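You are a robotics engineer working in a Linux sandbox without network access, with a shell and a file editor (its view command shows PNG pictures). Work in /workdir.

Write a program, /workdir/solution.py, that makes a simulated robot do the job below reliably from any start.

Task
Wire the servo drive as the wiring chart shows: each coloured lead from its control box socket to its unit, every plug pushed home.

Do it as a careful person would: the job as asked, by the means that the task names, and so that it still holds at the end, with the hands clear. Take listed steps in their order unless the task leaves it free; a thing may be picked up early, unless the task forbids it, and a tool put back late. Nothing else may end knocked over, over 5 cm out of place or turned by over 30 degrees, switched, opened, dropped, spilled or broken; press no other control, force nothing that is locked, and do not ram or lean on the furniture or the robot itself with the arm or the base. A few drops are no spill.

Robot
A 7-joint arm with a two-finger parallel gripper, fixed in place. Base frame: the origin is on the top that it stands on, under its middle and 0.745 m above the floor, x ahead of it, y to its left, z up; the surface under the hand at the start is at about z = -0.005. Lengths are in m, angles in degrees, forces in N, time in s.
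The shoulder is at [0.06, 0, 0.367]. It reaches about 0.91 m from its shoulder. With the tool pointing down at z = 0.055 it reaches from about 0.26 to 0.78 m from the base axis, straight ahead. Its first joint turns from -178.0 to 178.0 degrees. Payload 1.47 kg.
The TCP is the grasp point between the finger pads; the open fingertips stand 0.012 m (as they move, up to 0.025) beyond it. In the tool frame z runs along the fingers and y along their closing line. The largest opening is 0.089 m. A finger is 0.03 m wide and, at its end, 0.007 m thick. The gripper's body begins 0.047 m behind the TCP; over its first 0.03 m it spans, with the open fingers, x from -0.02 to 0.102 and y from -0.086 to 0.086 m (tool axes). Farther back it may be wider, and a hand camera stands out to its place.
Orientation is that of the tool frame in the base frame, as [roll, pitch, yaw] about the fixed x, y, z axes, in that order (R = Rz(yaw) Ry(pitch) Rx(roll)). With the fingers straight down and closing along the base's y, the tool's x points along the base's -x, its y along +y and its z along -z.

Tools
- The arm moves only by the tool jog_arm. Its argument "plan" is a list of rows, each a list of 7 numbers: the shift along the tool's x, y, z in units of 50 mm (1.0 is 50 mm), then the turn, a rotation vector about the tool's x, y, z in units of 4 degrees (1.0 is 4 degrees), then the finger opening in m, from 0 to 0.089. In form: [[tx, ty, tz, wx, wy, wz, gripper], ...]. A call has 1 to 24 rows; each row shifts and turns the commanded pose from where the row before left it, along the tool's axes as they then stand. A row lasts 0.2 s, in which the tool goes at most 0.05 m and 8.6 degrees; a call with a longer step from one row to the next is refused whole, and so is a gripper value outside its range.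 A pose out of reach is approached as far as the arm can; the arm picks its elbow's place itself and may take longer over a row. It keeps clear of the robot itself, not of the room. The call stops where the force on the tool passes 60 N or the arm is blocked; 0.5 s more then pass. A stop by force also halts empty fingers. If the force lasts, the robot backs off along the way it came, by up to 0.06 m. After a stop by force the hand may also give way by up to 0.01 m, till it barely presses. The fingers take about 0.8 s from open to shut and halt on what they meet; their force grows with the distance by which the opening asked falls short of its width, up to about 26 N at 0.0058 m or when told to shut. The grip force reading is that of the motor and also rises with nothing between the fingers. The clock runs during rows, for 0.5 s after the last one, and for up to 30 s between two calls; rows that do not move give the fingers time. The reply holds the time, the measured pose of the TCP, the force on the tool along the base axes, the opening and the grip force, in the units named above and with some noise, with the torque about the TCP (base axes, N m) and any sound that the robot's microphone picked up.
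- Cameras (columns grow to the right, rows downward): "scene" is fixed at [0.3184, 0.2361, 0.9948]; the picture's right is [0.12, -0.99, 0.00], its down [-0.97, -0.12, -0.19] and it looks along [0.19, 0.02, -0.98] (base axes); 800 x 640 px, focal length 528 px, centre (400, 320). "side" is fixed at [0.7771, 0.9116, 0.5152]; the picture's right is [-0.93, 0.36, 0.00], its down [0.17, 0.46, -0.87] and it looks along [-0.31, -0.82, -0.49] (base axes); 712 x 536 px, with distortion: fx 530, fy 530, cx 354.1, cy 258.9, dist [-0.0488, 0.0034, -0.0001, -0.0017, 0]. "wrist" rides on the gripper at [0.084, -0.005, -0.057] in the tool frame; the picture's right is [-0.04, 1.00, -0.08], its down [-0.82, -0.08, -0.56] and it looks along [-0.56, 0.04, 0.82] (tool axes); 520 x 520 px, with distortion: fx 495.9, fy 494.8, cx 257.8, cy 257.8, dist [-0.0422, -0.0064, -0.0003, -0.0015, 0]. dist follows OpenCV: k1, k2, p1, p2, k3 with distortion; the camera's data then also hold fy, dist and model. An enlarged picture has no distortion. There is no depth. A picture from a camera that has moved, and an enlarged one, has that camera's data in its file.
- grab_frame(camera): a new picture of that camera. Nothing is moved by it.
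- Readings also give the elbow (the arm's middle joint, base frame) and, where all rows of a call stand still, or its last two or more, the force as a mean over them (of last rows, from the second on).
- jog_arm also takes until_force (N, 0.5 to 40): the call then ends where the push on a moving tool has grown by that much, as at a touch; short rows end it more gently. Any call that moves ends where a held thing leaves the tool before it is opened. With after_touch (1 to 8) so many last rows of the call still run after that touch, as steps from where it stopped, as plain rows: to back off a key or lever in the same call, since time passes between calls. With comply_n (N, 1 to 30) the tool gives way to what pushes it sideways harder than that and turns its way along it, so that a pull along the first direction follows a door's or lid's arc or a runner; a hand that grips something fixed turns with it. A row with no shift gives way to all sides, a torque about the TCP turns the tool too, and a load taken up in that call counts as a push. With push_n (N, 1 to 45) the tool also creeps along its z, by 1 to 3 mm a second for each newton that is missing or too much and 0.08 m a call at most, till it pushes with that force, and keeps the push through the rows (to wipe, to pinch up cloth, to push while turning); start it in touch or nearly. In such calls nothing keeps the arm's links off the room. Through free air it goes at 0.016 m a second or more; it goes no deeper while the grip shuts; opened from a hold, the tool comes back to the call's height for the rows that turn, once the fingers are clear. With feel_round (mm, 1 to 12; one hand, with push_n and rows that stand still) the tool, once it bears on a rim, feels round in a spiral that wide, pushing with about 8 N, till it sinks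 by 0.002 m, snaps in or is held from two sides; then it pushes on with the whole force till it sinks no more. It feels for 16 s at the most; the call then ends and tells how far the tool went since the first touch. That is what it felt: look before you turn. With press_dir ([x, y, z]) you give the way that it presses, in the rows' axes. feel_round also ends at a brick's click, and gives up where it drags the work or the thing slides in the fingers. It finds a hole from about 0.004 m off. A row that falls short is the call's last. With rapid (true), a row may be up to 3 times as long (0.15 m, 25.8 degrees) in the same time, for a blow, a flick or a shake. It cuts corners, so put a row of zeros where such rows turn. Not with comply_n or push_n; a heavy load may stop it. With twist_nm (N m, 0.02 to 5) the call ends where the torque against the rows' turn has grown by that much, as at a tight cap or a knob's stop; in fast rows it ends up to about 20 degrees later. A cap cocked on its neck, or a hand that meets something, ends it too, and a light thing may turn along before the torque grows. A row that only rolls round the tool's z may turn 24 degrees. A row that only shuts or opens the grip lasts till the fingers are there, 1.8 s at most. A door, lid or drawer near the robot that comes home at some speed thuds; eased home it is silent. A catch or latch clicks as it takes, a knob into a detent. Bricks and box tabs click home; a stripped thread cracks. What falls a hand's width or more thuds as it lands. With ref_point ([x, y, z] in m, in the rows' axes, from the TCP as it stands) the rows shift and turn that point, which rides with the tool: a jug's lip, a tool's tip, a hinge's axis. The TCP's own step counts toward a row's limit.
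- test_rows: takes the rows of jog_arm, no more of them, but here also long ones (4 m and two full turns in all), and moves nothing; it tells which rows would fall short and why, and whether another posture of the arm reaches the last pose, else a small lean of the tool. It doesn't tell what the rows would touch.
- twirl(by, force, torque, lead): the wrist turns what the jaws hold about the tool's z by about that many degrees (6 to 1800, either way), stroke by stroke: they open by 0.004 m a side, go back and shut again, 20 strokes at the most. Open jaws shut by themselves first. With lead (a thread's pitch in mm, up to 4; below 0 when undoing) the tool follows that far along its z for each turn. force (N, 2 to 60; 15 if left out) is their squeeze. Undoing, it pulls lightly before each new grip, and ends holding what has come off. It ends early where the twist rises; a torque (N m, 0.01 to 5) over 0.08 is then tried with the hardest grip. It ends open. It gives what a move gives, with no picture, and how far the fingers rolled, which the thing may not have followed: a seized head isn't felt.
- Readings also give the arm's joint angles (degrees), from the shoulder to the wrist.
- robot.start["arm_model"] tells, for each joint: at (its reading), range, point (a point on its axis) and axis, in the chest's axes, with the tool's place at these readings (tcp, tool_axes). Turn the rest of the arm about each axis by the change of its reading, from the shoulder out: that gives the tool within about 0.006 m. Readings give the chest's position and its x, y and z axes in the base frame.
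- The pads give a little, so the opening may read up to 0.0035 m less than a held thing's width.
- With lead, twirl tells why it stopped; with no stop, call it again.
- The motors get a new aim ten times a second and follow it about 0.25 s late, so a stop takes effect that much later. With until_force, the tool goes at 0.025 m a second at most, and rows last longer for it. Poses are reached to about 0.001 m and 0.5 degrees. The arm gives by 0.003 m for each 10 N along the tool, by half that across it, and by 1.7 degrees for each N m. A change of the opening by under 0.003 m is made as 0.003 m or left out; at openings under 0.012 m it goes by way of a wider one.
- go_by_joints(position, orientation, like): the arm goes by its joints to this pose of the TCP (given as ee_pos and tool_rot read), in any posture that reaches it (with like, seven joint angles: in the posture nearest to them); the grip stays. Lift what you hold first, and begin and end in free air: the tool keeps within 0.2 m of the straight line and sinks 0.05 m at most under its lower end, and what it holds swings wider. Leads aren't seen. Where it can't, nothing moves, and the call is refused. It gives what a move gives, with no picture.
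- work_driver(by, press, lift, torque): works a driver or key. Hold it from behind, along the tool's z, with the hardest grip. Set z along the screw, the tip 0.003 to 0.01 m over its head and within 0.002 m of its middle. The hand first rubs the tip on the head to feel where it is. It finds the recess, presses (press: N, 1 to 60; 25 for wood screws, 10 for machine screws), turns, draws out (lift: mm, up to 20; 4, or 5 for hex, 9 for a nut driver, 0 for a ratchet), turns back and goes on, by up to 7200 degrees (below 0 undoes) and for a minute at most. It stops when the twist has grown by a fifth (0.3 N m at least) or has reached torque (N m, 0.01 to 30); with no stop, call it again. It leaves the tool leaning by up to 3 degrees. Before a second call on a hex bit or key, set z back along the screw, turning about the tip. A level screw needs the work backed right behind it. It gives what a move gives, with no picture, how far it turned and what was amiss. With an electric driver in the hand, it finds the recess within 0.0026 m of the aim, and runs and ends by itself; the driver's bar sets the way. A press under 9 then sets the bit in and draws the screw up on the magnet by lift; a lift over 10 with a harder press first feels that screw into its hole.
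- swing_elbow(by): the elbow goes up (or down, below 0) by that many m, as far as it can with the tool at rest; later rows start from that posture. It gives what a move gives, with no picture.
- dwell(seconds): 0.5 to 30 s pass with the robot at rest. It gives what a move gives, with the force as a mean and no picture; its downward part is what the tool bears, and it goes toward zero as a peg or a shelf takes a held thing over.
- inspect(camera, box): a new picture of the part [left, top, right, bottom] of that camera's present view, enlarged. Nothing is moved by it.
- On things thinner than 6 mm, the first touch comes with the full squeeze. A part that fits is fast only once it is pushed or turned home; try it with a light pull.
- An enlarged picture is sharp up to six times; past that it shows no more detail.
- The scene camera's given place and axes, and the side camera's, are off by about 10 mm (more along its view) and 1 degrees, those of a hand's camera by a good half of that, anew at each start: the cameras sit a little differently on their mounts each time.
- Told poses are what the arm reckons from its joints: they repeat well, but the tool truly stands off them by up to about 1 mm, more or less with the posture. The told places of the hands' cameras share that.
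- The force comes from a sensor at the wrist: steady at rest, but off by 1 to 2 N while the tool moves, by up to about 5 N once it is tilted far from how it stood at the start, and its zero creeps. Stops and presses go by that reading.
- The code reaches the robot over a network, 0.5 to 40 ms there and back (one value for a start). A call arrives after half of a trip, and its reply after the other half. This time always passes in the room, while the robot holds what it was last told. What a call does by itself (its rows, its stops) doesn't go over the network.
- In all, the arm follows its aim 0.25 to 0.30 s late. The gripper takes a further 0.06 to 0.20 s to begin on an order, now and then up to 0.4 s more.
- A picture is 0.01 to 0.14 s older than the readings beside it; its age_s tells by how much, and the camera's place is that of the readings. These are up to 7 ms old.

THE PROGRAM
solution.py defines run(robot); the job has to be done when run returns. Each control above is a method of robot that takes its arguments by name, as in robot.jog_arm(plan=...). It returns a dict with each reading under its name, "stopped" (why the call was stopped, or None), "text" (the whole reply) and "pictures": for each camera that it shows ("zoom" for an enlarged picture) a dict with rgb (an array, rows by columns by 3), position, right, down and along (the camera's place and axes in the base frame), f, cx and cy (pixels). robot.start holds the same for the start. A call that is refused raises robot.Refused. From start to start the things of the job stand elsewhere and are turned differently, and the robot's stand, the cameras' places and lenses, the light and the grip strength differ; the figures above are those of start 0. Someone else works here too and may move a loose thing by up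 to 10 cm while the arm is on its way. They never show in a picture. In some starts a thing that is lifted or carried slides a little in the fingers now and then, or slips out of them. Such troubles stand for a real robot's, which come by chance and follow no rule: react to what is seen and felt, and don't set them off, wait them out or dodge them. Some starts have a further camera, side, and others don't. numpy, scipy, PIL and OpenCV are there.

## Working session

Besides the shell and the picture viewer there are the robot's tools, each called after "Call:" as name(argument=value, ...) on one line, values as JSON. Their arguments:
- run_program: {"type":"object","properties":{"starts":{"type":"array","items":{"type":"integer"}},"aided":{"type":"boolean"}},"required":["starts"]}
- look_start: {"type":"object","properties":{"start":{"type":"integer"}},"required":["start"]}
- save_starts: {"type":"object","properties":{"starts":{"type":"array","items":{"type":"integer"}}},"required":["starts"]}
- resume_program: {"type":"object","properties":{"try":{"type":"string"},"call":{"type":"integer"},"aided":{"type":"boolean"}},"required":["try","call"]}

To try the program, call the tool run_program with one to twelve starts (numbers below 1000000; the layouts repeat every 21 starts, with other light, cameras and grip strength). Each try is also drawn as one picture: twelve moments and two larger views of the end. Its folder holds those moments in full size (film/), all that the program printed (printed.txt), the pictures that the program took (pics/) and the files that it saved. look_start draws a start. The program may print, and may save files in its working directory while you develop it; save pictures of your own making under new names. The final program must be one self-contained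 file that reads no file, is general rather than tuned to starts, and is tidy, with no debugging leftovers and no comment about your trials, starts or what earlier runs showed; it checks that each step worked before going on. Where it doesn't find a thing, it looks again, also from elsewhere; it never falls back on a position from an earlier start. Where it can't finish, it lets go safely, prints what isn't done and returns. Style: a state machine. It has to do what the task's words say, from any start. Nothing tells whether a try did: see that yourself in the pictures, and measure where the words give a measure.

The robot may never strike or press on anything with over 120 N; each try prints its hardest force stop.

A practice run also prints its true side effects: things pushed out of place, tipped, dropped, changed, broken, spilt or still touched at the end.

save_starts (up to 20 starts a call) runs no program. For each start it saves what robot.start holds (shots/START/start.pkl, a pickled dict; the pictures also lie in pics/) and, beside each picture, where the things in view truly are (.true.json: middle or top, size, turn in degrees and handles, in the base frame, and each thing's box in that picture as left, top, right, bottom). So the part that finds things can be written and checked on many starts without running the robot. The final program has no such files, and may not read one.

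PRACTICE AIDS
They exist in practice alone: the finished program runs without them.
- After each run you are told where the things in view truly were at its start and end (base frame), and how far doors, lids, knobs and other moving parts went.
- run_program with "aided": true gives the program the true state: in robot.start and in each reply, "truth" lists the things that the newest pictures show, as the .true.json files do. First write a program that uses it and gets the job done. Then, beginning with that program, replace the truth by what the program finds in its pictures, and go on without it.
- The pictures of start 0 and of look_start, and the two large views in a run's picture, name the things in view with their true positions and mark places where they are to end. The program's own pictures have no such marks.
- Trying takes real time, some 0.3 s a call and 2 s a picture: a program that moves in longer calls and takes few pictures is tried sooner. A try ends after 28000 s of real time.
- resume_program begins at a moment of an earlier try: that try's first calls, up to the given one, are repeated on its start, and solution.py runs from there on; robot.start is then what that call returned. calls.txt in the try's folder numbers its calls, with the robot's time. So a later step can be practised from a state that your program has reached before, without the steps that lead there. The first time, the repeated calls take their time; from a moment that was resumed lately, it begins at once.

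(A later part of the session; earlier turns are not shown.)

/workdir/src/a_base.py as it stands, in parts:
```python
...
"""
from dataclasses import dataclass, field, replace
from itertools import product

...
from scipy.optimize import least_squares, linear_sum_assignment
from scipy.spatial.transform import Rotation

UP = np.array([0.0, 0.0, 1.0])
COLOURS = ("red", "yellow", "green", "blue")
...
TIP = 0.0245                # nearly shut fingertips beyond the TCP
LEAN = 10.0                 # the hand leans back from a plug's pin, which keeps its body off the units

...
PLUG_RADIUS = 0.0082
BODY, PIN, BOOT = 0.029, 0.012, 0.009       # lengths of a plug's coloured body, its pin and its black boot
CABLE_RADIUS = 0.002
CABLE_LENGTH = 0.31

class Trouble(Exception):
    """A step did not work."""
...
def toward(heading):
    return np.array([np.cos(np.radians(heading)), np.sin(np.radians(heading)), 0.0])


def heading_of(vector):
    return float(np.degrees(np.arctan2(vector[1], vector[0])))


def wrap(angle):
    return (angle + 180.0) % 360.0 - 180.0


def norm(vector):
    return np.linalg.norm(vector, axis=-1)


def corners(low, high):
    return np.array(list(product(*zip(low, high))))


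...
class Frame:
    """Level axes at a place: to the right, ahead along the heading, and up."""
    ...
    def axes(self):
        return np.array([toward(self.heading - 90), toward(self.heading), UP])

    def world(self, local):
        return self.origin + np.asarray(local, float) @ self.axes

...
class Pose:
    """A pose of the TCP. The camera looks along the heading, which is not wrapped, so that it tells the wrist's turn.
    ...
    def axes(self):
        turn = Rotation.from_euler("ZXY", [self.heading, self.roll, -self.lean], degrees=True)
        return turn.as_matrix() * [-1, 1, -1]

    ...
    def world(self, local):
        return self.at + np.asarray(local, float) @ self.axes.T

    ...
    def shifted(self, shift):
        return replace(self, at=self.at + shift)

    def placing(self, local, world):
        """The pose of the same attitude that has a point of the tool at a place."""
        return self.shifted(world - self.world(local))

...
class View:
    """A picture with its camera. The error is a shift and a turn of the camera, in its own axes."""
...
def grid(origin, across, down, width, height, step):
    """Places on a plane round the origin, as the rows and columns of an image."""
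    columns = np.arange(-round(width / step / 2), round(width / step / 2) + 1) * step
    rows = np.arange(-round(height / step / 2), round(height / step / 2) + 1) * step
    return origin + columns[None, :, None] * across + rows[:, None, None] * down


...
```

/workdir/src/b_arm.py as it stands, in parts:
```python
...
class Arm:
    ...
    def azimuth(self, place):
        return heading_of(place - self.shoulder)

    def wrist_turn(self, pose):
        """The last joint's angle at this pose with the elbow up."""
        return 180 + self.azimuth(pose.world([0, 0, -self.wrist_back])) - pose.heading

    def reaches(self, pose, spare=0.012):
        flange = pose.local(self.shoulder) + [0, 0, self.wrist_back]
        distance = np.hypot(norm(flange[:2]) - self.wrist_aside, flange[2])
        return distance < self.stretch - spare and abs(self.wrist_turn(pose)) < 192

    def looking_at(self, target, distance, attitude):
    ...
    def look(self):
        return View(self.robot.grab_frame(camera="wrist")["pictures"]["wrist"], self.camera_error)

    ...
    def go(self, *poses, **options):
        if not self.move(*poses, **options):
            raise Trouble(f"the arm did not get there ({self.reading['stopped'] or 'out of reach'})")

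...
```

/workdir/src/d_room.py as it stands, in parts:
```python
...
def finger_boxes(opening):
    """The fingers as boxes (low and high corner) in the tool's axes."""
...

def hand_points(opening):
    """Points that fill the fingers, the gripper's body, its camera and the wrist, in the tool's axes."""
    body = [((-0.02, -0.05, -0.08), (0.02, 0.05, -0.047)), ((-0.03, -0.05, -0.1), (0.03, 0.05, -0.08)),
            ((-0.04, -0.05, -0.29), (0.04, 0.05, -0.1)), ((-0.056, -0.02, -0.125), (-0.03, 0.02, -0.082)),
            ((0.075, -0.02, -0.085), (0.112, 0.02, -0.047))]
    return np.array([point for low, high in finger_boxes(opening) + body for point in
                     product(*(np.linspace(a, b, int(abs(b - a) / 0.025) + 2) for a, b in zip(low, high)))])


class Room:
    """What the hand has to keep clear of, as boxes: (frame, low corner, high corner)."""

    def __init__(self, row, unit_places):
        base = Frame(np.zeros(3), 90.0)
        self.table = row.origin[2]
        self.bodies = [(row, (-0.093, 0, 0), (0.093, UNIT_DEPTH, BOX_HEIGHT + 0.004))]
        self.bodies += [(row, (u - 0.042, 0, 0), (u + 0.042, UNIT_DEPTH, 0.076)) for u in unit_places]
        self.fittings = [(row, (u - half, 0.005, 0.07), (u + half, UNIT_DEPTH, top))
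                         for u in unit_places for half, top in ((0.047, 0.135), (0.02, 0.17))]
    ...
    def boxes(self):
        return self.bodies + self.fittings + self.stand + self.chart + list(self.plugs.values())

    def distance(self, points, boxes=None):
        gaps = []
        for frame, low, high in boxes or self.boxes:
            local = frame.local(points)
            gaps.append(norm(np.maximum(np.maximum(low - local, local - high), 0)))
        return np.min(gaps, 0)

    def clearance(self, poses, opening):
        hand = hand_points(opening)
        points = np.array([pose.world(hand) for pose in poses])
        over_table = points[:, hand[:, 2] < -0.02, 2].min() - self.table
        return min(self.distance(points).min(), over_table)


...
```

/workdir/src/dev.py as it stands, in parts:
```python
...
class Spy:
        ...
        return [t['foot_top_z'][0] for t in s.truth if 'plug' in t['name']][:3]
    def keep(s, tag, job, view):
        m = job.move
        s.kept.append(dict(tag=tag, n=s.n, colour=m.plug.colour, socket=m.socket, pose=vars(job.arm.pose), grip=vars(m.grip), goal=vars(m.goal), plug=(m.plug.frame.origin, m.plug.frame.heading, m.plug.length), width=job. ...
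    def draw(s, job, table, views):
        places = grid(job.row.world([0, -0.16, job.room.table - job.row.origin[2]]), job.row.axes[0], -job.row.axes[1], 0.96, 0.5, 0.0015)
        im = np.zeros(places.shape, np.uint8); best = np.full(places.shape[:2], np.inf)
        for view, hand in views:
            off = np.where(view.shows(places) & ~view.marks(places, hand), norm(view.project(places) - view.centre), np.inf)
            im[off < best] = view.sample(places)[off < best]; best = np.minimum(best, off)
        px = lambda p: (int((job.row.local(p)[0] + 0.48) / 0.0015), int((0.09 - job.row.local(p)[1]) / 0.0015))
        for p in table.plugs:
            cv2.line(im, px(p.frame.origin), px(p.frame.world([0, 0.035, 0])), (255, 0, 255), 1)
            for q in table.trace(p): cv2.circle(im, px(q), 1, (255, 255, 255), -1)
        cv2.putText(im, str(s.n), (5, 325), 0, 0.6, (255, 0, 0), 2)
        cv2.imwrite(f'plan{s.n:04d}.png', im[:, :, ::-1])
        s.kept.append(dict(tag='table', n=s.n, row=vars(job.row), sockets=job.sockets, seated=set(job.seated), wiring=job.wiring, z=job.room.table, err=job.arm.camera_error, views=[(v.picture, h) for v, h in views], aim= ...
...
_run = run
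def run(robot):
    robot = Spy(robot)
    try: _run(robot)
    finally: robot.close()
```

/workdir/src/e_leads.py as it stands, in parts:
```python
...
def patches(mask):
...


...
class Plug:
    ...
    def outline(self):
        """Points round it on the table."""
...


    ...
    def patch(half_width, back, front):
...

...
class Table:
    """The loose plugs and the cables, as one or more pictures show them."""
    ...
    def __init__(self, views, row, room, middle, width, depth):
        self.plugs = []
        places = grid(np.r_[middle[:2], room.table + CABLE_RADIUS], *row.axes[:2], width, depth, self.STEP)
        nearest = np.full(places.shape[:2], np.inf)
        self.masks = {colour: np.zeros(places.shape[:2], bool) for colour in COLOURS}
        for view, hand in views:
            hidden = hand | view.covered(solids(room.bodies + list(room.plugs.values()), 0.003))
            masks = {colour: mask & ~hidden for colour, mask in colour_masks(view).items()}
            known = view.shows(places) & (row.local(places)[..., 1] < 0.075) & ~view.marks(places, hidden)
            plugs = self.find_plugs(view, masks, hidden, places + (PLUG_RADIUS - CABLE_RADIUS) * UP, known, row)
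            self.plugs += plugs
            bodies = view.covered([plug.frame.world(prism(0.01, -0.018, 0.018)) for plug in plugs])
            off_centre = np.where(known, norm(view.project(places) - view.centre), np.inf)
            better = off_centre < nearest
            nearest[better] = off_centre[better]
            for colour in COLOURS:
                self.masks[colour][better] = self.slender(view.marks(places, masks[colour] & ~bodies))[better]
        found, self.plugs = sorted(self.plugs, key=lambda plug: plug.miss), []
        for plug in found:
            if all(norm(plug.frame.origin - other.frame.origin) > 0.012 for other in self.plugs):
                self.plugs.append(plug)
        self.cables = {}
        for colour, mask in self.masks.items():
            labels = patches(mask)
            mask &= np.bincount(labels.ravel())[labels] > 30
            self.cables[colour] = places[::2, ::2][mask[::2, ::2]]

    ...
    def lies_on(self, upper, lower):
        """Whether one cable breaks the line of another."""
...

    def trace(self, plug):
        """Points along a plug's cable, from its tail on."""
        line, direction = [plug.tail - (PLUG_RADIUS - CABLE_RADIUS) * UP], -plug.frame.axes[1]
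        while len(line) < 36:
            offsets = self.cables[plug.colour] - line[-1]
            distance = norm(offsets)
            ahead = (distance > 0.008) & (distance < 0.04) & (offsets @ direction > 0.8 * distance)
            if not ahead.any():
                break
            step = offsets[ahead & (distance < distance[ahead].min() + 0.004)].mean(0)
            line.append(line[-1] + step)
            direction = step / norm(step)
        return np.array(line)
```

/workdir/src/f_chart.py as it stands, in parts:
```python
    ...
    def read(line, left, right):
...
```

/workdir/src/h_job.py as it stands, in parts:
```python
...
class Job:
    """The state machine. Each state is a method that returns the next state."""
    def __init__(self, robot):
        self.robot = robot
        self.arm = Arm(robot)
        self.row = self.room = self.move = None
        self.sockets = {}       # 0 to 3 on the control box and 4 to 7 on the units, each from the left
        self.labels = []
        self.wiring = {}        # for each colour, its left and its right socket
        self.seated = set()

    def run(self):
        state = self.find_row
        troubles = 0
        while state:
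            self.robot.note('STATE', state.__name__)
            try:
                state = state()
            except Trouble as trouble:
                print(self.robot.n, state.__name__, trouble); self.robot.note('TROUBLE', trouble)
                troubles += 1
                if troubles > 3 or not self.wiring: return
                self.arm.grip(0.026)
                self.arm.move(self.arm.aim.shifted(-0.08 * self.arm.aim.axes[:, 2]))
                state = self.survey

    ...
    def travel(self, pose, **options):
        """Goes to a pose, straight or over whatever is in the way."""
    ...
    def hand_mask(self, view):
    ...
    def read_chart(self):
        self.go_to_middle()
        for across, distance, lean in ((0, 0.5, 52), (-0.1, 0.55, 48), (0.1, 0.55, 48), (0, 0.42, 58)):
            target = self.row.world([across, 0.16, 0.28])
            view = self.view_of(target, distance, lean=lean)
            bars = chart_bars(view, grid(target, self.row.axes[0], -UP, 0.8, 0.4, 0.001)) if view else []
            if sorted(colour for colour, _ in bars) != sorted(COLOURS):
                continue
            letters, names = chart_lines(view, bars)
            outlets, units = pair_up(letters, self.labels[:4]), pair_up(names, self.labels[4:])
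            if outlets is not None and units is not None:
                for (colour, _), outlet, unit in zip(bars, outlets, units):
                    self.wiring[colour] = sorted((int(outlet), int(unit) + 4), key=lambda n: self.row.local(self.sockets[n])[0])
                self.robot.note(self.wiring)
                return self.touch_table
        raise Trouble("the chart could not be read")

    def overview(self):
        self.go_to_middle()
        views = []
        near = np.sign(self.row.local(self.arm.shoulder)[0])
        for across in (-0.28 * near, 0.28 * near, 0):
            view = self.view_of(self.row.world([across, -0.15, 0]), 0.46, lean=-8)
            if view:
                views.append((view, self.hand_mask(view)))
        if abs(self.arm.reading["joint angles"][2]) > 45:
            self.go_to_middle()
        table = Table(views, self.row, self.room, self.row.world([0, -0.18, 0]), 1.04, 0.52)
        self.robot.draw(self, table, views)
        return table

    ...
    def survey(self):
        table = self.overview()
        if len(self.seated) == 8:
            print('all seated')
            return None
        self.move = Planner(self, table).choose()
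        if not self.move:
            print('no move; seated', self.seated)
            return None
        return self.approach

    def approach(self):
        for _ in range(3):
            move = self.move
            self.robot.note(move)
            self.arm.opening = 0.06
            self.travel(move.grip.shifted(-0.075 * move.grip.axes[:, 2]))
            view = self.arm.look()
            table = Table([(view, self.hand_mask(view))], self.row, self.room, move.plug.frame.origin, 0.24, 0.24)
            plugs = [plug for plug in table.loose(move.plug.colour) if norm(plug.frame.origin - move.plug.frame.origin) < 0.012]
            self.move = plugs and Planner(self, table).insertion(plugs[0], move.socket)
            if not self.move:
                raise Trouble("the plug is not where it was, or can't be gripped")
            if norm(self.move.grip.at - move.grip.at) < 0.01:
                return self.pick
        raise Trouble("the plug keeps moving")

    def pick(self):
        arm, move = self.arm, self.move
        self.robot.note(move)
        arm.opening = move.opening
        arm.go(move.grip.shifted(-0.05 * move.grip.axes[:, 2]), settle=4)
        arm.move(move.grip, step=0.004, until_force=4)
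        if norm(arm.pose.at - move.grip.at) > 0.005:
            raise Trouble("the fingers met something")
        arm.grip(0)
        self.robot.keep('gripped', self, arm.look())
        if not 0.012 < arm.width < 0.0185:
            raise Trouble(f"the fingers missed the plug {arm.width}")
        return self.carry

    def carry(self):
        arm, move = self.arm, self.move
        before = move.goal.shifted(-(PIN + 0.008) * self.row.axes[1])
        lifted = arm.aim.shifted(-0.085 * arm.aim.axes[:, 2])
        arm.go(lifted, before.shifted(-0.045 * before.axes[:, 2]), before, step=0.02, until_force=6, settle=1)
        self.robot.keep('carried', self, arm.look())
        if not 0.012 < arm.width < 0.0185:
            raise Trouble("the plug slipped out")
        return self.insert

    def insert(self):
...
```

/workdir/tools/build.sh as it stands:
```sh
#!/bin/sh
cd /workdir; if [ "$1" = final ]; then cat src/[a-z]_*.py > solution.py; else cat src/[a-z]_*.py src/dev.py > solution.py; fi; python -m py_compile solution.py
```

View /workdir/view/a.png

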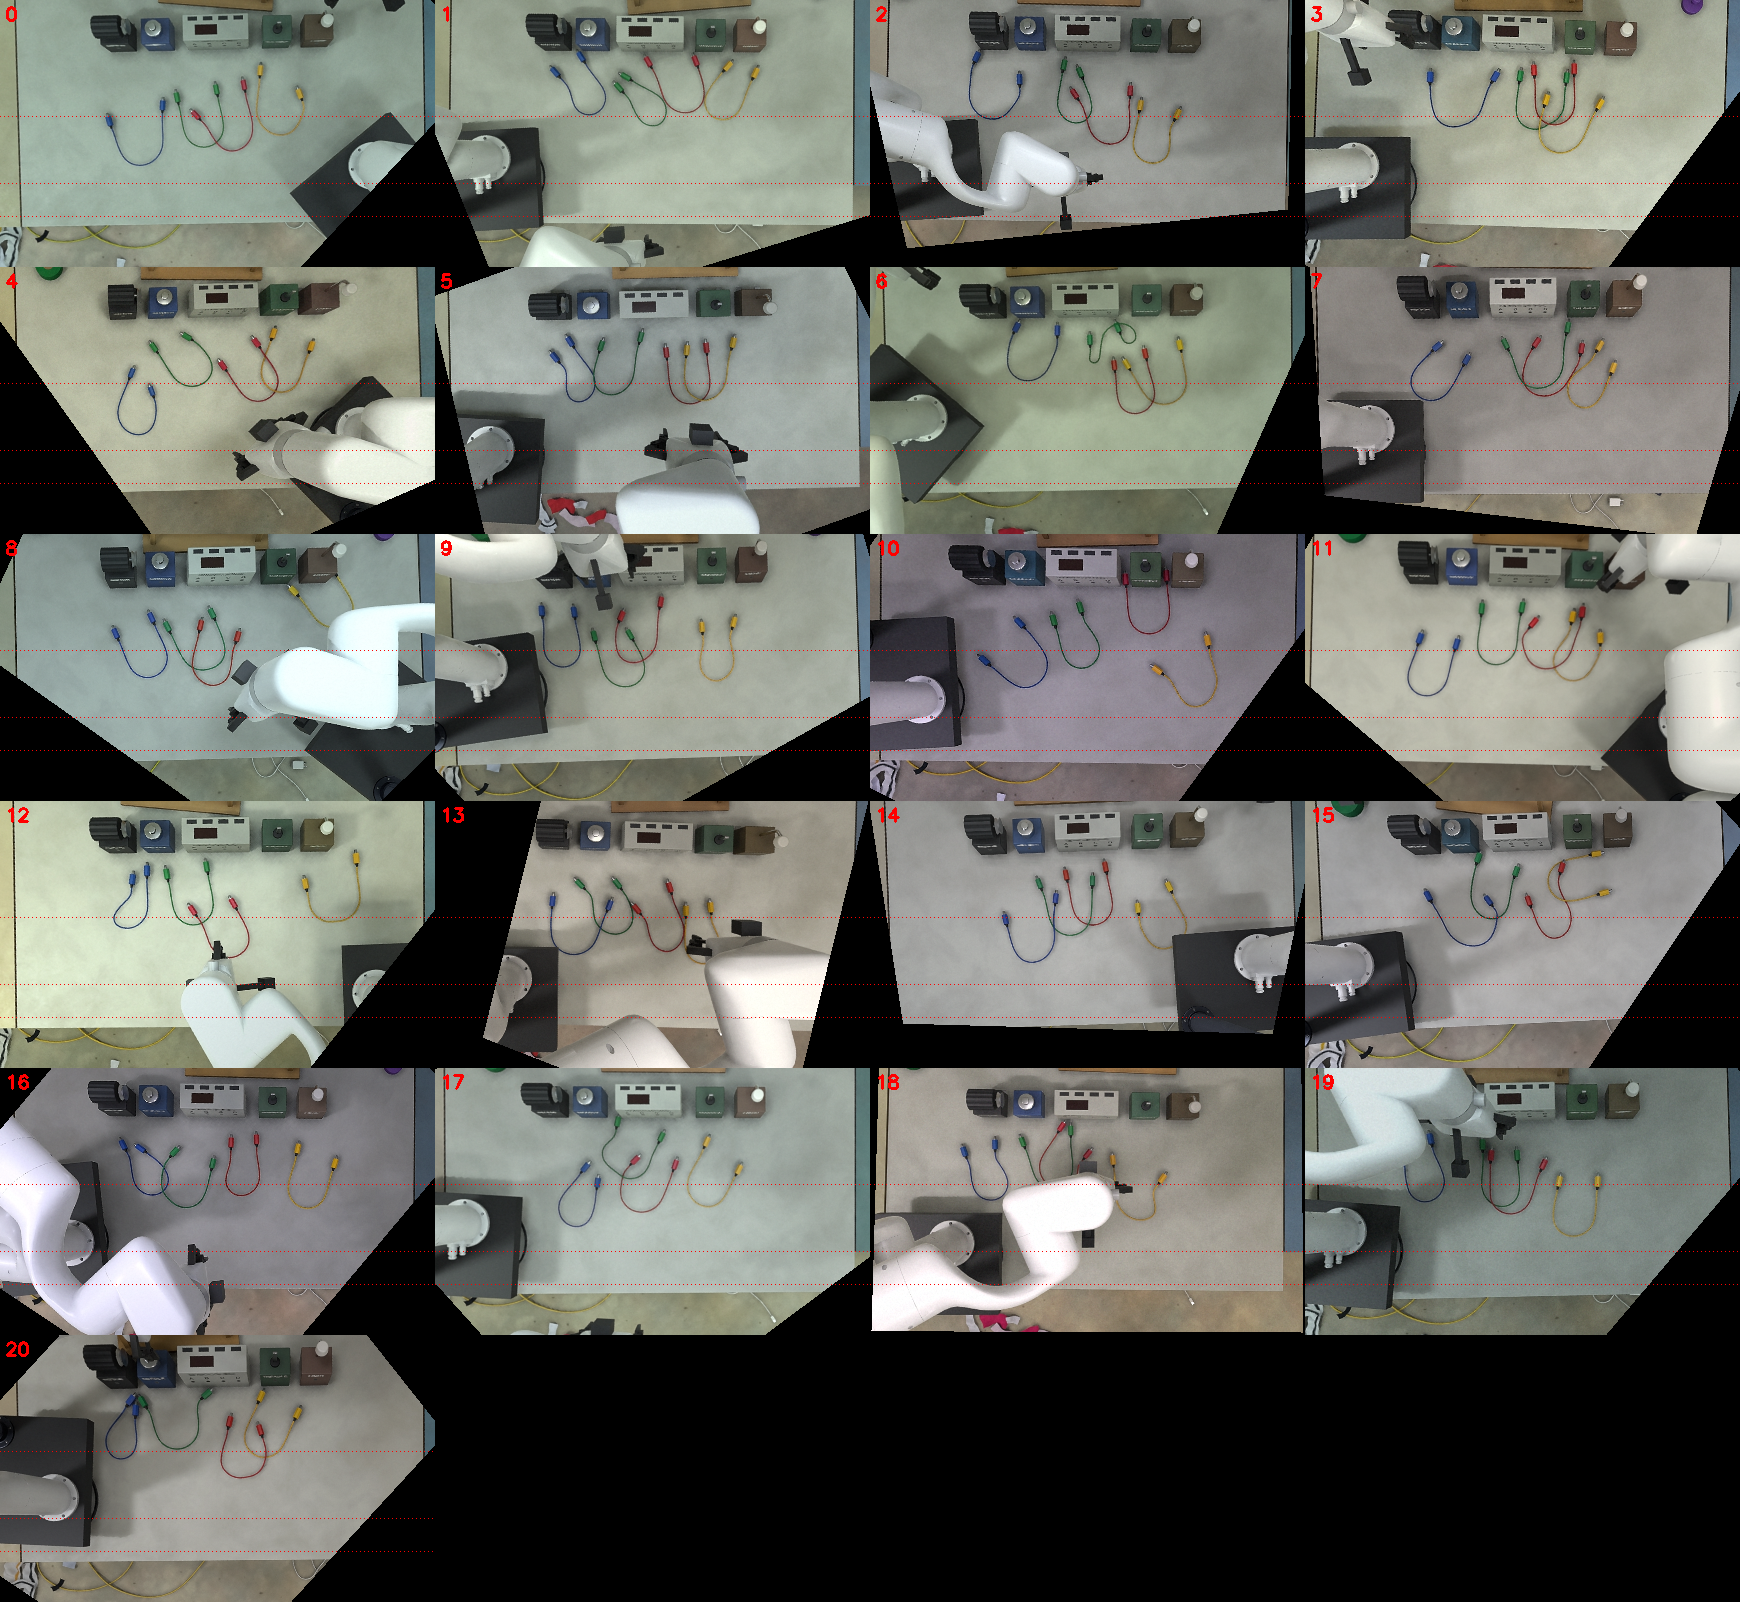

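```bash
cd /workdir && python - <<'E'
p='src/e_leads.py';s=open(p).read()
a=s.index('    def trace(self')
s=s[:a]+'''    def follow(self, colour, start, direction):
        """Points along a cable, about a centimetre apart."""
        line = [np.r_[start[:2], self.level]]
        while len(line) < 40:
            offsets = self.cables[colour] - line[-1]
            distance = norm(offsets)
            ahead = (distance > 0.008) & (distance < 0.04) & (offsets @ direction > 0.8 * distance)
            if not ahead.any():
                break
            step = offsets[ahead & (distance < distance[ahead].min() + 0.004)].mean(0)
            line.append(line[-1] + step)
            direction = step / norm(step)
        return line

    def stretch_at(self, colour, place, radius):
        """The middle and the direction of the stretch of a cable that is nearest to a place; None if none is near."""
        points = self.cables[colour]
        if not len(points) or norm((points - place)[:, :2]).min() > radius:
            return None
        points = points[norm(points - points[norm(points - place).argmin()]) < 0.015]
        return points.mean(0), np.linalg.svd(points - points.mean(0))[2][0]

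    def line(self, colour):
        """As much of a cable as can be followed, from a plug's tail or else from its largest patch."""
        lines = [self.follow(colour, plug.tail, -plug.frame.axes[1]) for plug in self.loose(colour)]
        if max(map(len, lines), default=0) < 15 and len(self.cables[colour]):
            labels = patches(self.masks[colour])[::2, ::2]
            labels = labels[labels > 0]
            largest = self.cables[colour][labels == np.bincount(labels).argmax()]
            start, direction = self.stretch_at(colour, largest[len(largest) // 2], 0.01)
            lines.append(self.follow(colour, start, -direction)[:0:-1] + self.follow(colour, start, direction))
        return np.reshape(max(lines, key=len, default=[]), (-1, 3))

    def points(self, colours):
        """Points of these leads' cables and loose plugs."""
        return np.concatenate([np.zeros((0, 3))] + [self.cables[colour] for colour in colours]
                              + [plug.outline() for plug in self.plugs if plug.colour in colours])


'''
s=s.replace('''        places = grid(np.r_[middle[:2], room.table + CABLE_RADIUS], *row''','''        self.level = room.table + CABLE_RADIUS
        places = grid(np.r_[middle[:2], self.level], *row''')
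open(p,'w').write(s)
p='src/a_base.py';s=open(p).read()
s=s.replace("CABLE_LENGTH = 0.31","CABLE_LENGTH = 0.34")
s=s.replace('''def corners(''','''def gap(points, others):
    """The least distance, seen from above, between two sets of points."""
    return cdist(np.atleast_2d(points)[:, :2], np.atleast_2d(others)[:, :2]).min(initial=np.inf)


def corners(''')
s=s.replace("from scipy.spatial.transform","from scipy.spatial.distance import cdist\nfrom scipy.spatial.transform")
open(p,'w').write(s)
p='src/d_room.py';s=open(p).read()
a=s.index('    def distance');b=s.index('    def clearance')
s=s[:a]+s[b:]
s=s.replace("min(self.distance(points).min(), over_table)","min(distance_to(self.boxes, points).min(), over_table)")
s=s.replace('''class Room:''','''def distance_to(boxes, points):
    """Each point's distance from the nearest of the boxes, which are given as (frame, low corner, high corner)."""
    distance = np.full(np.shape(points)[:-1], np.inf)
    for frame, low, high in boxes:
        local = frame.local(points)
        distance = np.minimum(distance, norm(np.maximum(np.maximum(low - local, local - high), 0)))
    return distance


class Room:''').replace("as boxes: (frame, low corner, high corner).","as boxes.")
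s=s.replace("def hand_points","@cache\ndef hand_points")
open(p,'w').write(s)
p='src/a_base.py';s=open(p).read()
s=s.replace("from dataclasses import dataclass, field, replace\n","from dataclasses import dataclass, replace\nfrom functools import cache\n")
open(p,'w').write(s)
p='src/b_arm.py';s=open(p).read()
s=s.replace('''        return distance < self.stretch - spare and abs(self.wrist_turn(pose)) < 192
''','''        nearest = gap(pose.world([[0, 0, 0], [0, 0, -self.wrist_back]]), self.shoulder)
        return distance < self.stretch - spare and nearest > 0.2 + 2 * spare and abs(self.wrist_turn(pose)) < 180
''')
open(p,'w').write(s)
E
cat > src/g_plan.py <<'E'
# ------------------------------------------------------------------------------------------------- what to do

@dataclass(frozen=True)
class Move:
    """The hand grips a lead and takes it along a way: by a plug into a socket, or by its cable to a better place."""
    colour: str
    grip: Pose
    opening: float
    way: tuple
    cost: float
    plug: Plug = None
    socket: int = None


class Planner:
    """Finds the next move for the leads as they lie on the table.

    The leads are wired one after the other, and of each the end that is farther from the robot goes first. The other
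    plug then swings out to the robot's side, where the wrist can turn it back without twisting the cable. A lead
    that lies badly for this, or would catch on another one, is first taken by its cable and laid out anew.
    """

    def __init__(self, job, table):
        self.job, self.table = job, table
        self.arm, self.row, self.room, self.near = job.arm, job.row, job.room, job.near
        self.loops = [self.loop(colour) for colour in job.wiring if not job.open_sockets(colour)]

    def loop(self, colour):
        """The box that a lead takes up once it is wired."""
        left, right = sorted(self.row.local(self.job.sockets[socket])[0] for socket in self.job.wiring[colour])
        depth = BODY + BOOT + (CABLE_LENGTH - 0.57 * (right - left)) / 2
        return self.row, (left, -depth, -1), (right, 0, 1)

    def anchor(self, socket):
        """The place on the table under the tail of the plug in a socket."""
        return self.row.world([self.row.local(self.job.sockets[socket])[0], -BODY - BOOT, 0])

    def others(self, colour):
        return self.table.points([other for other in COLOURS if other != colour])

    def fits(self, pose, opening):
        return self.arm.reaches(pose) and self.room.clearance([pose], opening) > 0.0025

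    def awkward(self, place):
        """By how much a place is too near to the robot or too far from it to be handy."""
        distance = gap(place, self.arm.shoulder)
        return max(0.0, 0.33 - distance, distance - 0.65)

    def hand_at(self, place, attitude, height, opening=0.0, ahead=0.0):
        """The pose that has the place between the fingers, ahead of their middle, and their tips at a height."""
        pose = attitude.placing([-ahead, 0, TIP], place)
        lowest = min(pose.world(corners(*box))[:, 2].min() for box in finger_boxes(opening)[:2])
        return pose.shifted(pose.axes[:, 2] * (self.room.table + height - lowest) / pose.axes[2, 2])

    @staticmethod
    def in_jaws(points, pose, half_width):
        local = pose.local(points)
        return bool(np.any((abs(local[:, 0]) < 0.0175) & (abs(local[:, 1]) < half_width)))

    # Plugging in.

    def seat_pose(self, plug, grip, socket):
        """The pose that has the gripped plug home, rolled no more than it has to be."""
        front = grip.local(plug.frame.origin + plug.length / 2 * toward(grip.heading))
        for roll in sorted(range(-55, 56, 5), key=abs):
            pose = Pose(grip.at, self.row.heading, grip.lean, roll).placing(front, self.job.sockets[socket])
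            if self.arm.reaches(pose, 0.016) and self.fits(pose, 0.022):
                return pose
        return None

    def plug_in(self, plug, socket):
        """The best move that takes this plug to this socket, or None."""
        outward = self.near * (60 if socket == self.job.wiring[plug.colour][0] else -90)
        heading = self.row.heading + outward + wrap(plug.frame.heading - self.row.heading - outward)
        plugs = np.reshape([other.outline() for other in self.table.plugs if other is not plug], (-1, 3))
        cables = self.others(plug.colour)
        least_lean = LEAN if socket < 4 else UNIT_LEAN
        moves = []
        for skew, lean, roll in product((0, -8, 8, -16, 16), (least_lean, least_lean + 7), (0, -7, 7)):
            cost = abs(skew) / 8 + (lean - least_lean) / 5 + abs(roll) / 3
            opening = 0.024 + 0.0005 * abs(skew)
            attitude = Pose(plug.frame.origin, heading + skew, lean, roll)
            grip = self.hand_at(plug.frame.origin, attitude, 0.0007, opening, 0.009)
            if self.in_jaws(cables, grip, opening / 2 + 0.008):
                grip, cost = self.hand_at(plug.frame.origin, attitude, 0.004, opening, 0.009), cost + 12
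            if not self.in_jaws(plugs, grip, opening / 2 + 0.012):
                moves.append(Move(plug.colour, grip, opening, (), cost, plug, socket))
        for move in sorted(moves, key=lambda move: move.cost):
            home = self.fits(move.grip, move.opening) and self.seat_pose(plug, move.grip, socket)
            if home:
                return replace(move, way=(home,))
        return None

    def first_end(self, colour):
        """The move that plugs in the first end of a loose lead, if the lead lies well for that."""
        plugs, line = self.table.loose(colour), self.table.line(colour)
        if len(plugs) < 2 or distance_to(self.loops, self.table.points([colour])).min() < 0.005:
            return None
        plugs.sort(key=lambda plug: gap(plug.tail, line[0]))
        ring = np.array([plugs[0].frame.origin, *line, plugs[1].frame.origin])
        first, second = plugs if self.near * np.cross(ring, np.roll(ring, -1, 0))[:, 2].sum() > 0 else plugs[::-1]
        socket = self.job.wiring[colour][0]
        offset = second.frame.origin - self.anchor(socket)
        dragged = max(0.0, norm(offset) - CABLE_LENGTH)
        trail = second.frame.origin - np.linspace(0, dragged, 12)[:, None] * offset / norm(offset)
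        if (self.near * offset @ self.row.axes[0] < 0.02 or distance_to(self.loops, trail).min() < 0.03
                or dragged > 0.03 and gap(trail, self.others(colour)) < 0.02):
            return None
        return self.plug_in(first, socket)

    def second_end(self, colour):
        """The move that plugs in the loose end of a half-wired lead, if that end is free."""
        for plug in self.table.loose(colour):
            if distance_to(self.loops, plug.outline()).min() > 0 or self.job.laid == colour:
                return self.plug_in(plug, *self.job.open_sockets(colour))
        return None

    # Laying out anew.

    def pinch_pose(self, place, direction, near_heading):
        """The pose that pinches a stretch of cable, with the wrist turned to near that heading."""
        middle = 180 + self.arm.azimuth(place)
        headings = [middle + wrap(heading_of(way * direction) - middle) for way in (1, -1)]
        heading = min(headings, key=lambda heading: abs(heading - near_heading) + 1000 * (abs(heading - middle) > 165))
        return self.hand_at(place, Pose(place, heading), 0.0)

    def pinch(self, colour, line, wanted, near_heading):
        """The free pinch that is nearest to the wanted length along the line, and its length along it."""
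        things = np.concatenate([self.others(colour)] + [plug.outline() for plug in self.table.loose(colour)])
        lengths = np.r_[0, np.cumsum(norm(np.diff(line, axis=0)))]
        pinches = []
        for i in range(1, len(line) - 1):
            pose = self.pinch_pose(line[i], line[i - 1] - line[i + 1], near_heading)
            nearby = np.concatenate([things, line[abs(lengths - lengths[i]) > 0.045]])
            crowding = sum(self.in_jaws(nearby, pose, width) for width in (0.017, 0.022, 0.03))
            if crowding < 3 and self.fits(pose, PINCH):
                pinches.append((abs(lengths[i] - wanted) + 0.02 * crowding, pose, lengths[i]))
        return min(pinches, key=lambda pinch: pinch[0], default=(None, None, None))[1:]

    def free_place(self, colour):
        """Where the middle between a loose lead's plugs is best laid, in the row's axes."""
        others, anchor = self.others(colour), self.anchor(self.job.wiring[colour][0])

        def cost(middle):
            first, second, bight = self.row.world(middle + np.array([[-self.near * SPREAD, 0, 0],
                                                                    [self.near * SPREAD, 0, 0], [0, -0.16, 0]]))
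            blocked = sum(map(self.awkward, (first, second, bight)))
            blocked += max(0, 0.055 - distance_to(self.loops, np.linspace(first, second, 5)).min())
            blocked += max(0, 0.07 - self.near * (second - anchor) @ self.row.axes[0])
            crowded = sum(max(0, 0.055 - gap(plug, others)) for plug in (first, second))
            return 10 * blocked + 3 * crowded + max(0, gap(second, anchor) - CABLE_LENGTH) + 0.1 * gap(first, anchor)

        return np.array(min(product(np.arange(-0.24, 0.25, 0.02), np.arange(-0.28, -0.09, 0.02), [0]), key=cost))

    def lay_lead(self, colour):
        """Draws a loose lead out by its middle, lifts it clear and lays it down with its plugs toward the row."""
        line = self.table.line(colour)
        across = self.row.heading - 90 * self.near
        grip, length = self.pinch(colour, line, CABLE_LENGTH / 2, across)
        if not grip:
            return None

        def hand(local, heading, height):
            places = self.row.world(local + np.arange(-15, 16)[:, None] * [0.02, 0, 0])
            place = min(places, key=lambda place: 10 * self.awkward(place) + gap(place, self.row.world(local)))
            return self.hand_at(place, Pose(place, heading), height)

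        hanging = max(length, CABLE_LENGTH - length) + 0.06
        ends = self.row.local(line[[0, -1]]) * [1, 1, 0]
        trapped = distance_to(self.loops, self.table.points([colour])).min() < 0.03
        back = max(0.0, ends[:, 1].max() - (-0.24 if trapped else -0.09))
        drawn = self.row.local(grip.at) - [0, back, 0]
        drawn[1] = max(drawn[1], -0.45)
        over_ends = ends.mean(0) - [0, back + 0.03, 0]
        middle = self.free_place(colour)
        way = [hand(drawn, grip.heading, 0.01), hand(over_ends, grip.heading, hanging)]
        way += [hand(middle + [0, ahead, 0], across, height) for ahead, height in
                ((0.04, hanging), (0.04, 0.17), (-0.08, 0.09), (-0.15, 0.004))]
        return Move(colour, grip, PINCH, tuple(way), 10 + 50 * abs(length - CABLE_LENGTH / 2))

    def lay_end(self, colour):
        """Draws the loose end of a half-wired lead out along its cable, lifts it and lays it on a free place."""
        line = self.table.line(colour)
        far, near = self.job.wiring[colour]
        anchor, side = (self.anchor(far), self.near) if far in self.job.seated else (self.anchor(near), -self.near)
        if len(line) < 3:
            return None
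        if min(gap(line[-1], [plug.tail for plug in self.table.loose(colour)] or np.zeros((0, 3))), 0.02) < 0.02 or (
                not self.table.loose(colour) and gap(line[0], anchor) < gap(line[-1], anchor)):
            line = line[::-1]
        outward = self.row.heading - 90 * side
        heading = outward + wrap(heading_of(line[0] - line[min(5, len(line) - 1)]) - outward)
        grip, length = self.pinch(colour, line, 0.025, heading)
        if not grip:
            return None
        others = self.others(colour)

        def laid(angle, radius):
            bearing = self.row.heading - side * angle
            place = anchor + min(radius, 0.85 * (CABLE_LENGTH - length)) * toward(bearing)
            turned = bearing + side * (CABLE_LENGTH - radius) * 450
            plug = place + (length + 0.025) * toward(turned)
            pose = self.hand_at(place, Pose(place, turned + 180 * round((grip.heading - heading) / 180)), 0.006)
            cost = self.awkward(plug) + max(0, 0.04 - distance_to(self.loops + self.room.bodies, plug))
            cost = 10 * cost + 3 * max(0, 0.05 - gap(plug, others)) + 2 * max(0, 0.04 - gap(place, grip.at))
            return cost + abs(angle - 140) / 5000 + (not self.fits(pose, PINCH)) * 100, pose

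        goal = min((laid(*choice) for choice in product(range(105, 200, 10), (0.16, 0.21, 0.26))), key=lambda c: c[0])[1]
        inward = (anchor - 0.05 * self.row.axes[1] - grip.at) * [1, 1, 0]
        drawn = grip.shifted(0.05 * inward / norm(inward) + 0.01 * UP)
        over_goal = goal.shifted(0.2 * (anchor - goal.at) + 0.1 * UP)
        return Move(colour, grip, PINCH, (drawn, drawn.shifted(0.09 * UP), over_goal, goal), 10)

    # The choice.

    def moves(self, colour):
        """The moves for this lead, with what speaks against them as cost."""
        job = self.job
        begun = len(job.open_sockets(colour)) == 1
        plugging, laying = (self.second_end, self.lay_end) if begun else (self.first_end, self.lay_lead)
        loose = [other for other in COLOURS if other != colour and job.open_sockets(other)]
        cost = -100 * begun - 50 * (job.laid == colour)
        cost += 30 * any(self.table.lies_on(other, colour) for other in loose)
        cost += 6 * sum(distance_to([self.loop(colour)], self.table.points([other])).min(initial=1) < 0.005
                        for other in loose)
        extras = 7 * job.failures[colour], 8 * job.layings[colour]
        return [replace(move, cost=move.cost + cost + extra)
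                for move, extra in zip((plugging(colour), laying(colour)), extras) if move]

    def choose(self):
        moves = [move for colour in self.job.wiring if self.job.open_sockets(colour) for move in self.moves(colour)]
        self.job.robot.note('MOVES', [(m.colour, m.socket, round(m.cost, 1)) for m in moves])
        return min(moves, key=lambda move: move.cost, default=None)


E
python - <<'E'
p='/workdir/src/a_base.py';s=open(p).read()
s=s.replace("LEAN = 10.0                 # the hand leans back from a plug's pin, which keeps its body off the units","PINCH = 0.018               # opening round a cable\nLEAN, UNIT_LEAN = 4.0, 12.0     # the hand leans back from a plug's pin, which keeps its body off the tall units")
s=s.replace("CABLE_LENGTH = 0.34","CABLE_LENGTH = 0.34\nSPREAD = 0.085              # how far to either side the plugs of a lead hang when it is held by its middle")
s=s.replace("from dataclasses","from collections import Counter\nfrom dataclasses")
open(p,'w').write(s)
p='/workdir/src/h_job.py';s=open(p).read()
s=s.replace("        self.seated = set()\n","""        self.seated = set()
        self.laid = None        # the colour of the lead that was last laid out anew
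        self.failures, self.layings = Counter(), Counter()

    @property
    def near(self):
        \"\"\"1 if the robot stands to the right of the row's middle, else -1.\"\"\"
        return np.sign(self.row.local(self.arm.shoulder)[0])

    def open_sockets(self, colour):
        return [socket for socket in self.wiring[colour] if socket not in self.seated]
""")
s=s.replace("key=lambda n: self.row.local(self.sockets[n])[0])","key=lambda n: self.near * self.row.local(self.sockets[n])[0])")
s=s.replace("if troubles > 3 or not self.wiring: return","if troubles > 8 or not self.wiring: return\n                self.failures[self.move.colour] += self.move.socket is not None")
s=s.replace("self.row.world([0, -0.18, 0]), 1.04, 0.52","self.row.world([0, -0.2, 0]), 1.04, 0.56").replace("self.row.world([across, -0.15, 0]), 0.46, lean=-8","self.row.world([across, -0.2, 0]), 0.5, lean=-10")
a=s.index('    def approach');b=s.index('def run(robot)')
s=s[:a]+'''    def approach(self):
        for _ in range(3):
            move = self.move
            self.arm.opening = 0.06
            self.travel(move.grip.shifted(-0.075 * move.grip.axes[:, 2]))
            view = self.arm.look()
            planner = Planner(self, Table([(view, self.hand_mask(view))], self.row, self.room, move.grip.at, 0.24, 0.24))
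            if move.plug:
                plugs = [plug for plug in planner.table.loose(move.colour) if gap(plug.frame.origin, move.plug.frame.origin) < 0.015]
                found = plugs and planner.plug_in(plugs[0], move.socket)
            else:
                stretch = planner.table.stretch_at(move.colour, move.grip.at, 0.02)
                found = stretch and replace(move, grip=planner.pinch_pose(*stretch, move.grip.heading))
            if not found:
                self.robot.keep('lost', self, view)
                raise Trouble("the lead is not where it was, or can't be gripped")
            self.move = found
            if gap(found.grip.at, move.grip.at) < 0.008:
                return self.pick
        raise Trouble("the lead keeps moving")

    def pick(self):
        arm, move = self.arm, self.move
        arm.opening = move.opening
        arm.go(move.grip.shifted(-0.05 * move.grip.axes[:, 2]), settle=4)
        arm.move(move.grip, step=0.004, until_force=4)
        if norm(arm.pose.at - move.grip.at) > 0.005:
            raise Trouble("the fingers met something")
        arm.grip(0)
        self.robot.keep('gripped', self, arm.look())
        self.check_hold()
        return self.carry if move.plug else self.lay_out

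    def check_hold(self):
        least, most = (0.012, 0.0185) if self.move.plug else (0.0008, 0.0055)
        if not least < self.arm.width < most:
            raise Trouble(f"the fingers don't hold the lead {self.arm.width}")

    def lay_out(self):
        arm, move = self.arm, self.move
        self.layings[move.colour] += 1
        for pose in move.way:
            arm.go(pose, step=0.02, until_force=6)
            self.check_hold()
            self.robot.side('lay')
        self.laid, self.failures[move.colour] = move.colour, 0
        return self.let_go

    def carry(self):
        arm, move = self.arm, self.move
        before = move.way[0].shifted(-(PIN + 0.008) * self.row.axes[1])
        lifted = arm.aim.shifted(-0.085 * arm.aim.axes[:, 2])
        arm.go(lifted, before.shifted(-0.045 * before.axes[:, 2]), before, step=0.02, until_force=6, settle=1)
        self.robot.keep('carried', self, arm.look())
        self.check_hold()
        return self.insert

    def insert(self):
        arm, move = self.arm, self.move
        ahead, goal = self.row.axes[1], move.way[0]
        off = lambda: ((arm.pose.at - goal.at) @ self.row.axes.T * 1000).round(1)
        arm.move(arm.aim, settle=2)
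        zero = arm.force
        log = []
        def press(push):
            error = arm.force - zero + push * ahead
            arm.move(arm.aim.shifted(0.00025 * (error + (error @ ahead) * ahead)), step=0.002, settle=3)
            log.append((push, *off(), *((arm.force - zero) @ self.row.axes.T).round(1), arm.width * 1000))
        arm.sounds = ""
        arm.move(goal, step=0.002, until_force=6)
        touch = off()
        for push in (6, 8, 8, 12, 16, 20, 24, 28, 30, 30):
            press(push)
            if "snap" in arm.sounds:
                break
        for _ in range(3):
            press(0)
        self.robot.note('INSERT', move.colour, move.socket, goal.roll, touch, off(), arm.sounds)
        if "snap" not in arm.sounds:
            print('no snap', move.colour, move.socket, touch, off())
        for push in (-3, -3, 0) + (-4, -6, -8, -10, -12, -14, -17, -20) * (len(self.seated) == 7):
            press(push)
        self.robot.note(np.array(log))
        self.robot.keep('seated', self, arm.look())
        if "snap" not in arm.sounds:
            raise Trouble('no snap')
        self.seated.add(move.socket)
        self.laid, self.failures[move.colour], self.layings[move.colour] = None, 0, 0
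        self.room.plugs[move.socket] = (Frame(self.sockets[move.socket], self.row.heading), (-PLUG_RADIUS, -BODY - BOOT, -PLUG_RADIUS), (PLUG_RADIUS, 0, PLUG_RADIUS))
        return self.let_go

    def let_go(self):
        arm = self.arm
        arm.grip(0.024)
        arm.go(arm.aim.shifted(-0.06 * arm.aim.axes[:, 2]), step=0.02, until_force=5)
        return self.survey


'''+s[b:]
s=s.replace("        if len(self.seated) == 8:\n            print('all seated')","        if len(self.seated) == 8 or self.robot.n > 700:\n            print('seated', len(self.seated))")
open(p,'w').write(s)
p='/workdir/src/dev.py';s=open(p).read()
a=s.index('    def keep');b=s.index('    def draw')
s=s[:a]+'''    def keep(s, tag, job, view):
        m = job.move
        s.kept.append(dict(tag=tag, n=s.n, colour=m.colour, socket=m.socket, pose=vars(job.arm.pose), grip=vars(m.grip), way=[vars(p) for p in m.way], plug=m.plug and (m.plug.frame.origin, m.plug.frame.heading, m.plug.length), width=job.arm.width, err=job.arm.camera_error, truth=s.truth, picture=view.picture))
    def side(s, tag):
        if 'side' in s.start['pictures']:
            cv2.imwrite(f'side{s.n:04d}.png', s.grab_frame(camera='side')['pictures']['side']['rgb'][:, :, ::-1])
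'''+s[b:]
s=s.replace("[0, -0.16, job.room.table - job.row.origin[2]]), job.row.axes[0], -job.row.axes[1], 0.96, 0.5,","[0, -0.19, job.room.table - job.row.origin[2]]), job.row.axes[0], -job.row.axes[1], 0.84, 0.56,").replace("+ 0.48)","+ 0.42)")
s=s.replace("            for q in table.trace(p): cv2.circle(im, px(q), 1, (255, 255, 255), -1)\n","        for c in COLOURS:\n            for q in table.line(c)[:99 * bool(job.open_sockets(c))]: cv2.circle(im, px(q), 1, (255, 255, 255), -1)\n").replace("        cv2.putText(im, str(s.n), (5, 325), 0, 0.6, (255, 0, 0), 2)\n","")
open(p,'w').write(s)
E
tools/build.sh
cat > /tmp/g.py <<'E'
exec(open('tools/load.py').read())
import time
class R:
    def __init__(s,st): s.start=st
    def note(s,*a): print(*a)
for s in (0,4):
  st=pickle.load(open(f'shots/{s}/start.pkl','rb'))
  for k in [k for k in pickle.load(open(f'runs/012_start{s}/kept.pkl','rb')) if k['tag']=='table'][1:8]:
    j=Job(R(st)); j.row=Frame(**k['row']); j.sockets=k['sockets']; j.seated=k['seated']; j.wiring=k['wiring']
    j.room=Room(j.row,[j.row.local(j.sockets[n])[0] for n in range(4,8)]); j.room.table=k['z']
    t0=time.time();tb=Table([(View(p,k['err']),h) for p,h in k['views']],j.row,j.room,j.row.world([0,-.2,0]),1.04,.56);t1=time.time()
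    m=Planner(j,tb).choose(); print(k['n'],round(t1-t0,1),round(time.time()-t1,1),m and [(j.row.local(p.at).round(2).tolist(),round(p.heading-j.row.heading),p.roll) for p in (m.grip,)+m.way],[round(norm(np.diff(tb.line(c),axis=0)).sum(),3) for c in COLOURS])
E
python /tmp/g.py | sed 's/np.float64//g'
```

```text
MOVES [('red', 4, (13.4)), ('red', None, (22.1)), ('blue', None, (22.1)), ('green', None, (52.5)), ('yellow', 3, (6.0)), ('yellow', None, (16.0))]
47 2.0 0.3 [([0.12, -0.07, 0.03], -6, 0), ([0.06, -0.02, 0.06], 0, 0)] [(0.342), (0.35), (0.351), (0.345)]
MOVES [('red', 4, (13.4)), ('red', None, (22.0)), ('blue', None, (22.0)), ('green', None, (52.0)), ('yellow', 3, (-94.0)), ('yellow', None, np.int64(-84))]
69 1.9 0.2 [([0.12, -0.07, 0.03], -16, 0), ([0.06, -0.02, 0.06], 0, 0)] [(0.343), (0.365), (0.341), (0.343)]
MOVES [('red', None, (22.0)), ('blue', None, (22.0)), ('green', None, (46.3))]
91 1.8 0.2 [([0.07, -0.29, 0.02], -59, 0.0), ([0.07, -0.41, 0.03], -59, 0.0), ([0.01, -0.31, 0.25], -59, 0.0), ([-0.14, -0.18, 0.25], -90, 0.0), ([-0.14, -0.18, 0.19], -90, 0.0), ([-0.14, -0.3, 0.11], -90, 0.0), ([-0.14, -0.37, 0.03], -90, 0.0)] [(0.348), (0.382), (0.35), (0.344)]
MOVES [('red', None, (22.2)), ('blue', 5, (-86.0)), ('blue', None, np.int64(-78)), ('green', None, (46.6))]
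113 1.8 0.2 [([-0.28, -0.2, 0.03], 77, 0), ([-0.16, -0.03, 0.06], 0, 25)] [(0.347), (0.379), (0.343), (0.36)]
MOVES [('red', None, (16.2)), ('green', None, (46.5))]
136 1.8 0.1 [([0.08, -0.28, 0.02], -49, 0.0), ([0.08, -0.4, 0.03], -49, 0.0), ([0.01, -0.31, 0.26], -49, 0.0), ([-0.14, -0.18, 0.26], -90, 0.0), ([-0.14, -0.18, 0.19], -90, 0.0), ([-0.14, -0.3, 0.11], -90, 0.0), ([-0.14, -0.37, 0.03], -90, 0.0)] [(0.346), (0.377), (0.35), (0.364)]
MOVES [('red', None, np.int64(-84)), ('green', None, (16.1))]
158 1.8 0.1 [([-0.09, -0.16, 0.02], -83, 0.0), ([-0.13, -0.14, 0.03], -83, 0.0), ([-0.13, -0.14, 0.12], -83, 0.0), ([-0.24, -0.21, 0.12], -129, 0.0), ([-0.23, -0.25, 0.03], -129, 0.0)] [(0.361), (0.382), (0.344), (0.151)]
MOVES [('red', None, np.int64(-90)), ('green', None, np.int64(-90))]
181 1.7 0.1 [([-0.15, -0.17, 0.02], -94, 0.0), ([-0.2, -0.14, 0.03], -94, 0.0), ([-0.2, -0.14, 0.12], -94, 0.0), ([-0.21, -0.19, 0.12], -96, 0.0), ([-0.2, -0.23, 0.03], -96, 0.0)] [(0.28), (0.382), (0.359), (0.254)]
MOVES [('red', 4, (42.0)), ('red', None, (53.0)), ('blue', None, (16.1)), ('green', None, (22.1)), ('yellow', 3, (36.0)), ('yellow', None, (47.6))]
47 2.2 0.2 [([-0.28, -0.34, 0.03], -123, 0.0), ([-0.28, -0.34, 0.04], -123, 0.0), ([-0.24, -0.24, 0.26], -123, 0.0), ([-0.18, -0.1, 0.26], -90, 0.0), ([-0.18, -0.1, 0.2], -90, 0.0), ([-0.18, -0.22, 0.12], -90, 0.0), ([-0.18, -0.29, 0.03], -90, 0.0)] [(0.347), (0.347), (0.351), (0.344)]
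MOVES [('red', 4, (42.0)), ('red', None, (52.9)), ('blue', 5, (-94.0)), ('blue', None, np.int64(-84)), ('green', None, (53.4)), ('yellow', 3, (36.0)), ('yellow', None, (48.0))]
69 1.9 0.2 [([-0.25, -0.16, 0.03], 65, 0), ([-0.18, -0.03, 0.06], 0, -25)] [(0.346), (0.347), (0.352), (0.365)]
MOVES [('red', 4, (36.0)), ('red', None, (47.0)), ('green', None, (22.0)), ('yellow', 3, (36.0)), ('yellow', None, (47.6))]
91 1.9 0.2 [([-0.06, -0.21, 0.03], -73, 0.0), ([-0.06, -0.38, 0.04], -73, 0.0), ([-0.13, -0.29, 0.26], -73, 0.0), ([-0.0, -0.18, 0.26], -90, 0.0), ([-0.0, -0.18, 0.2], -90, 0.0), ([0.0, -0.3, 0.12], -90, 0.0), ([0.0, -0.37, 0.03], -90, 0.0)] [(0.349), (0.347), (0.351), (0.378)]
MOVES [('red', 4, (36.0)), ('red', None, (46.1)), ('green', None, (22.1)), ('yellow', 6, (-63.0)), ('yellow', None, np.int64(-54))]
113 1.8 0.2 [([0.27, -0.11, 0.03], -46, 0), ([0.16, -0.03, 0.06], 0, -25)] [(0.346), (0.351), (0.352), (0.38)]
MOVES [('red', None, (16.1)), ('green', None, (16.0))]
135 1.8 0.1 [([-0.06, -0.21, 0.03], -77, 0.0), ([-0.06, -0.38, 0.04], -77, 0.0), ([-0.13, -0.29, 0.26], -77, 0.0), ([0.02, -0.06, 0.26], -90, 0.0), ([0.02, -0.06, 0.2], -90, 0.0), ([0.02, -0.18, 0.12], -90, 0.0), ([0.02, -0.25, 0.03], -90, 0.0)] [(0.353), (0.383), (0.35), (0.377)]
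MOVES [('red', None, np.int64(-84)), ('green', None, (46.1))]
158 1.7 0.1 [([-0.13, -0.08, 0.03], -99, 0.0), ([-0.18, -0.08, 0.04], -99, 0.0), ([-0.18, -0.08, 0.13], -99, 0.0), ([-0.24, -0.13, 0.13], -119, 0.0), ([-0.23, -0.15, 0.03], -119, 0.0)] [(0.375), (0.253), (0.348), (0.374)]
MOVES [('red', None, np.int64(-84)), ('green', None, np.int64(-84))]
181 1.7 0.1 [([-0.09, -0.09, 0.03], -94, 0.0), ([-0.14, -0.09, 0.04], -94, 0.0), ([-0.14, -0.09, 0.13], -94, 0.0), ([-0.2, -0.16, 0.13], -109, 0.0), ([-0.18, -0.19, 0.03], -109, 0.0)] [(0.343), (0.272), (0.365), (0.379)]
```

```bash
cd /workdir && sed -i 's/blocked += max(0, 0.055 - distance_to(self.loops, np.linspace(first, second, 5)).min())/blocked += distance_to(self.loops, np.linspace(first, second, 5)).min() < 0.05/; s/max(0.0, 0.33 - distance, distance - 0.65)/max(0.0, 0.3 - distance, distance - 0.65)/' src/g_plan.py && sed -i 's/CABLE_LENGTH = 0.34$/CABLE_LENGTH = 0.345/' src/a_base.py && tools/build.sh
```

```text
(no output)
```

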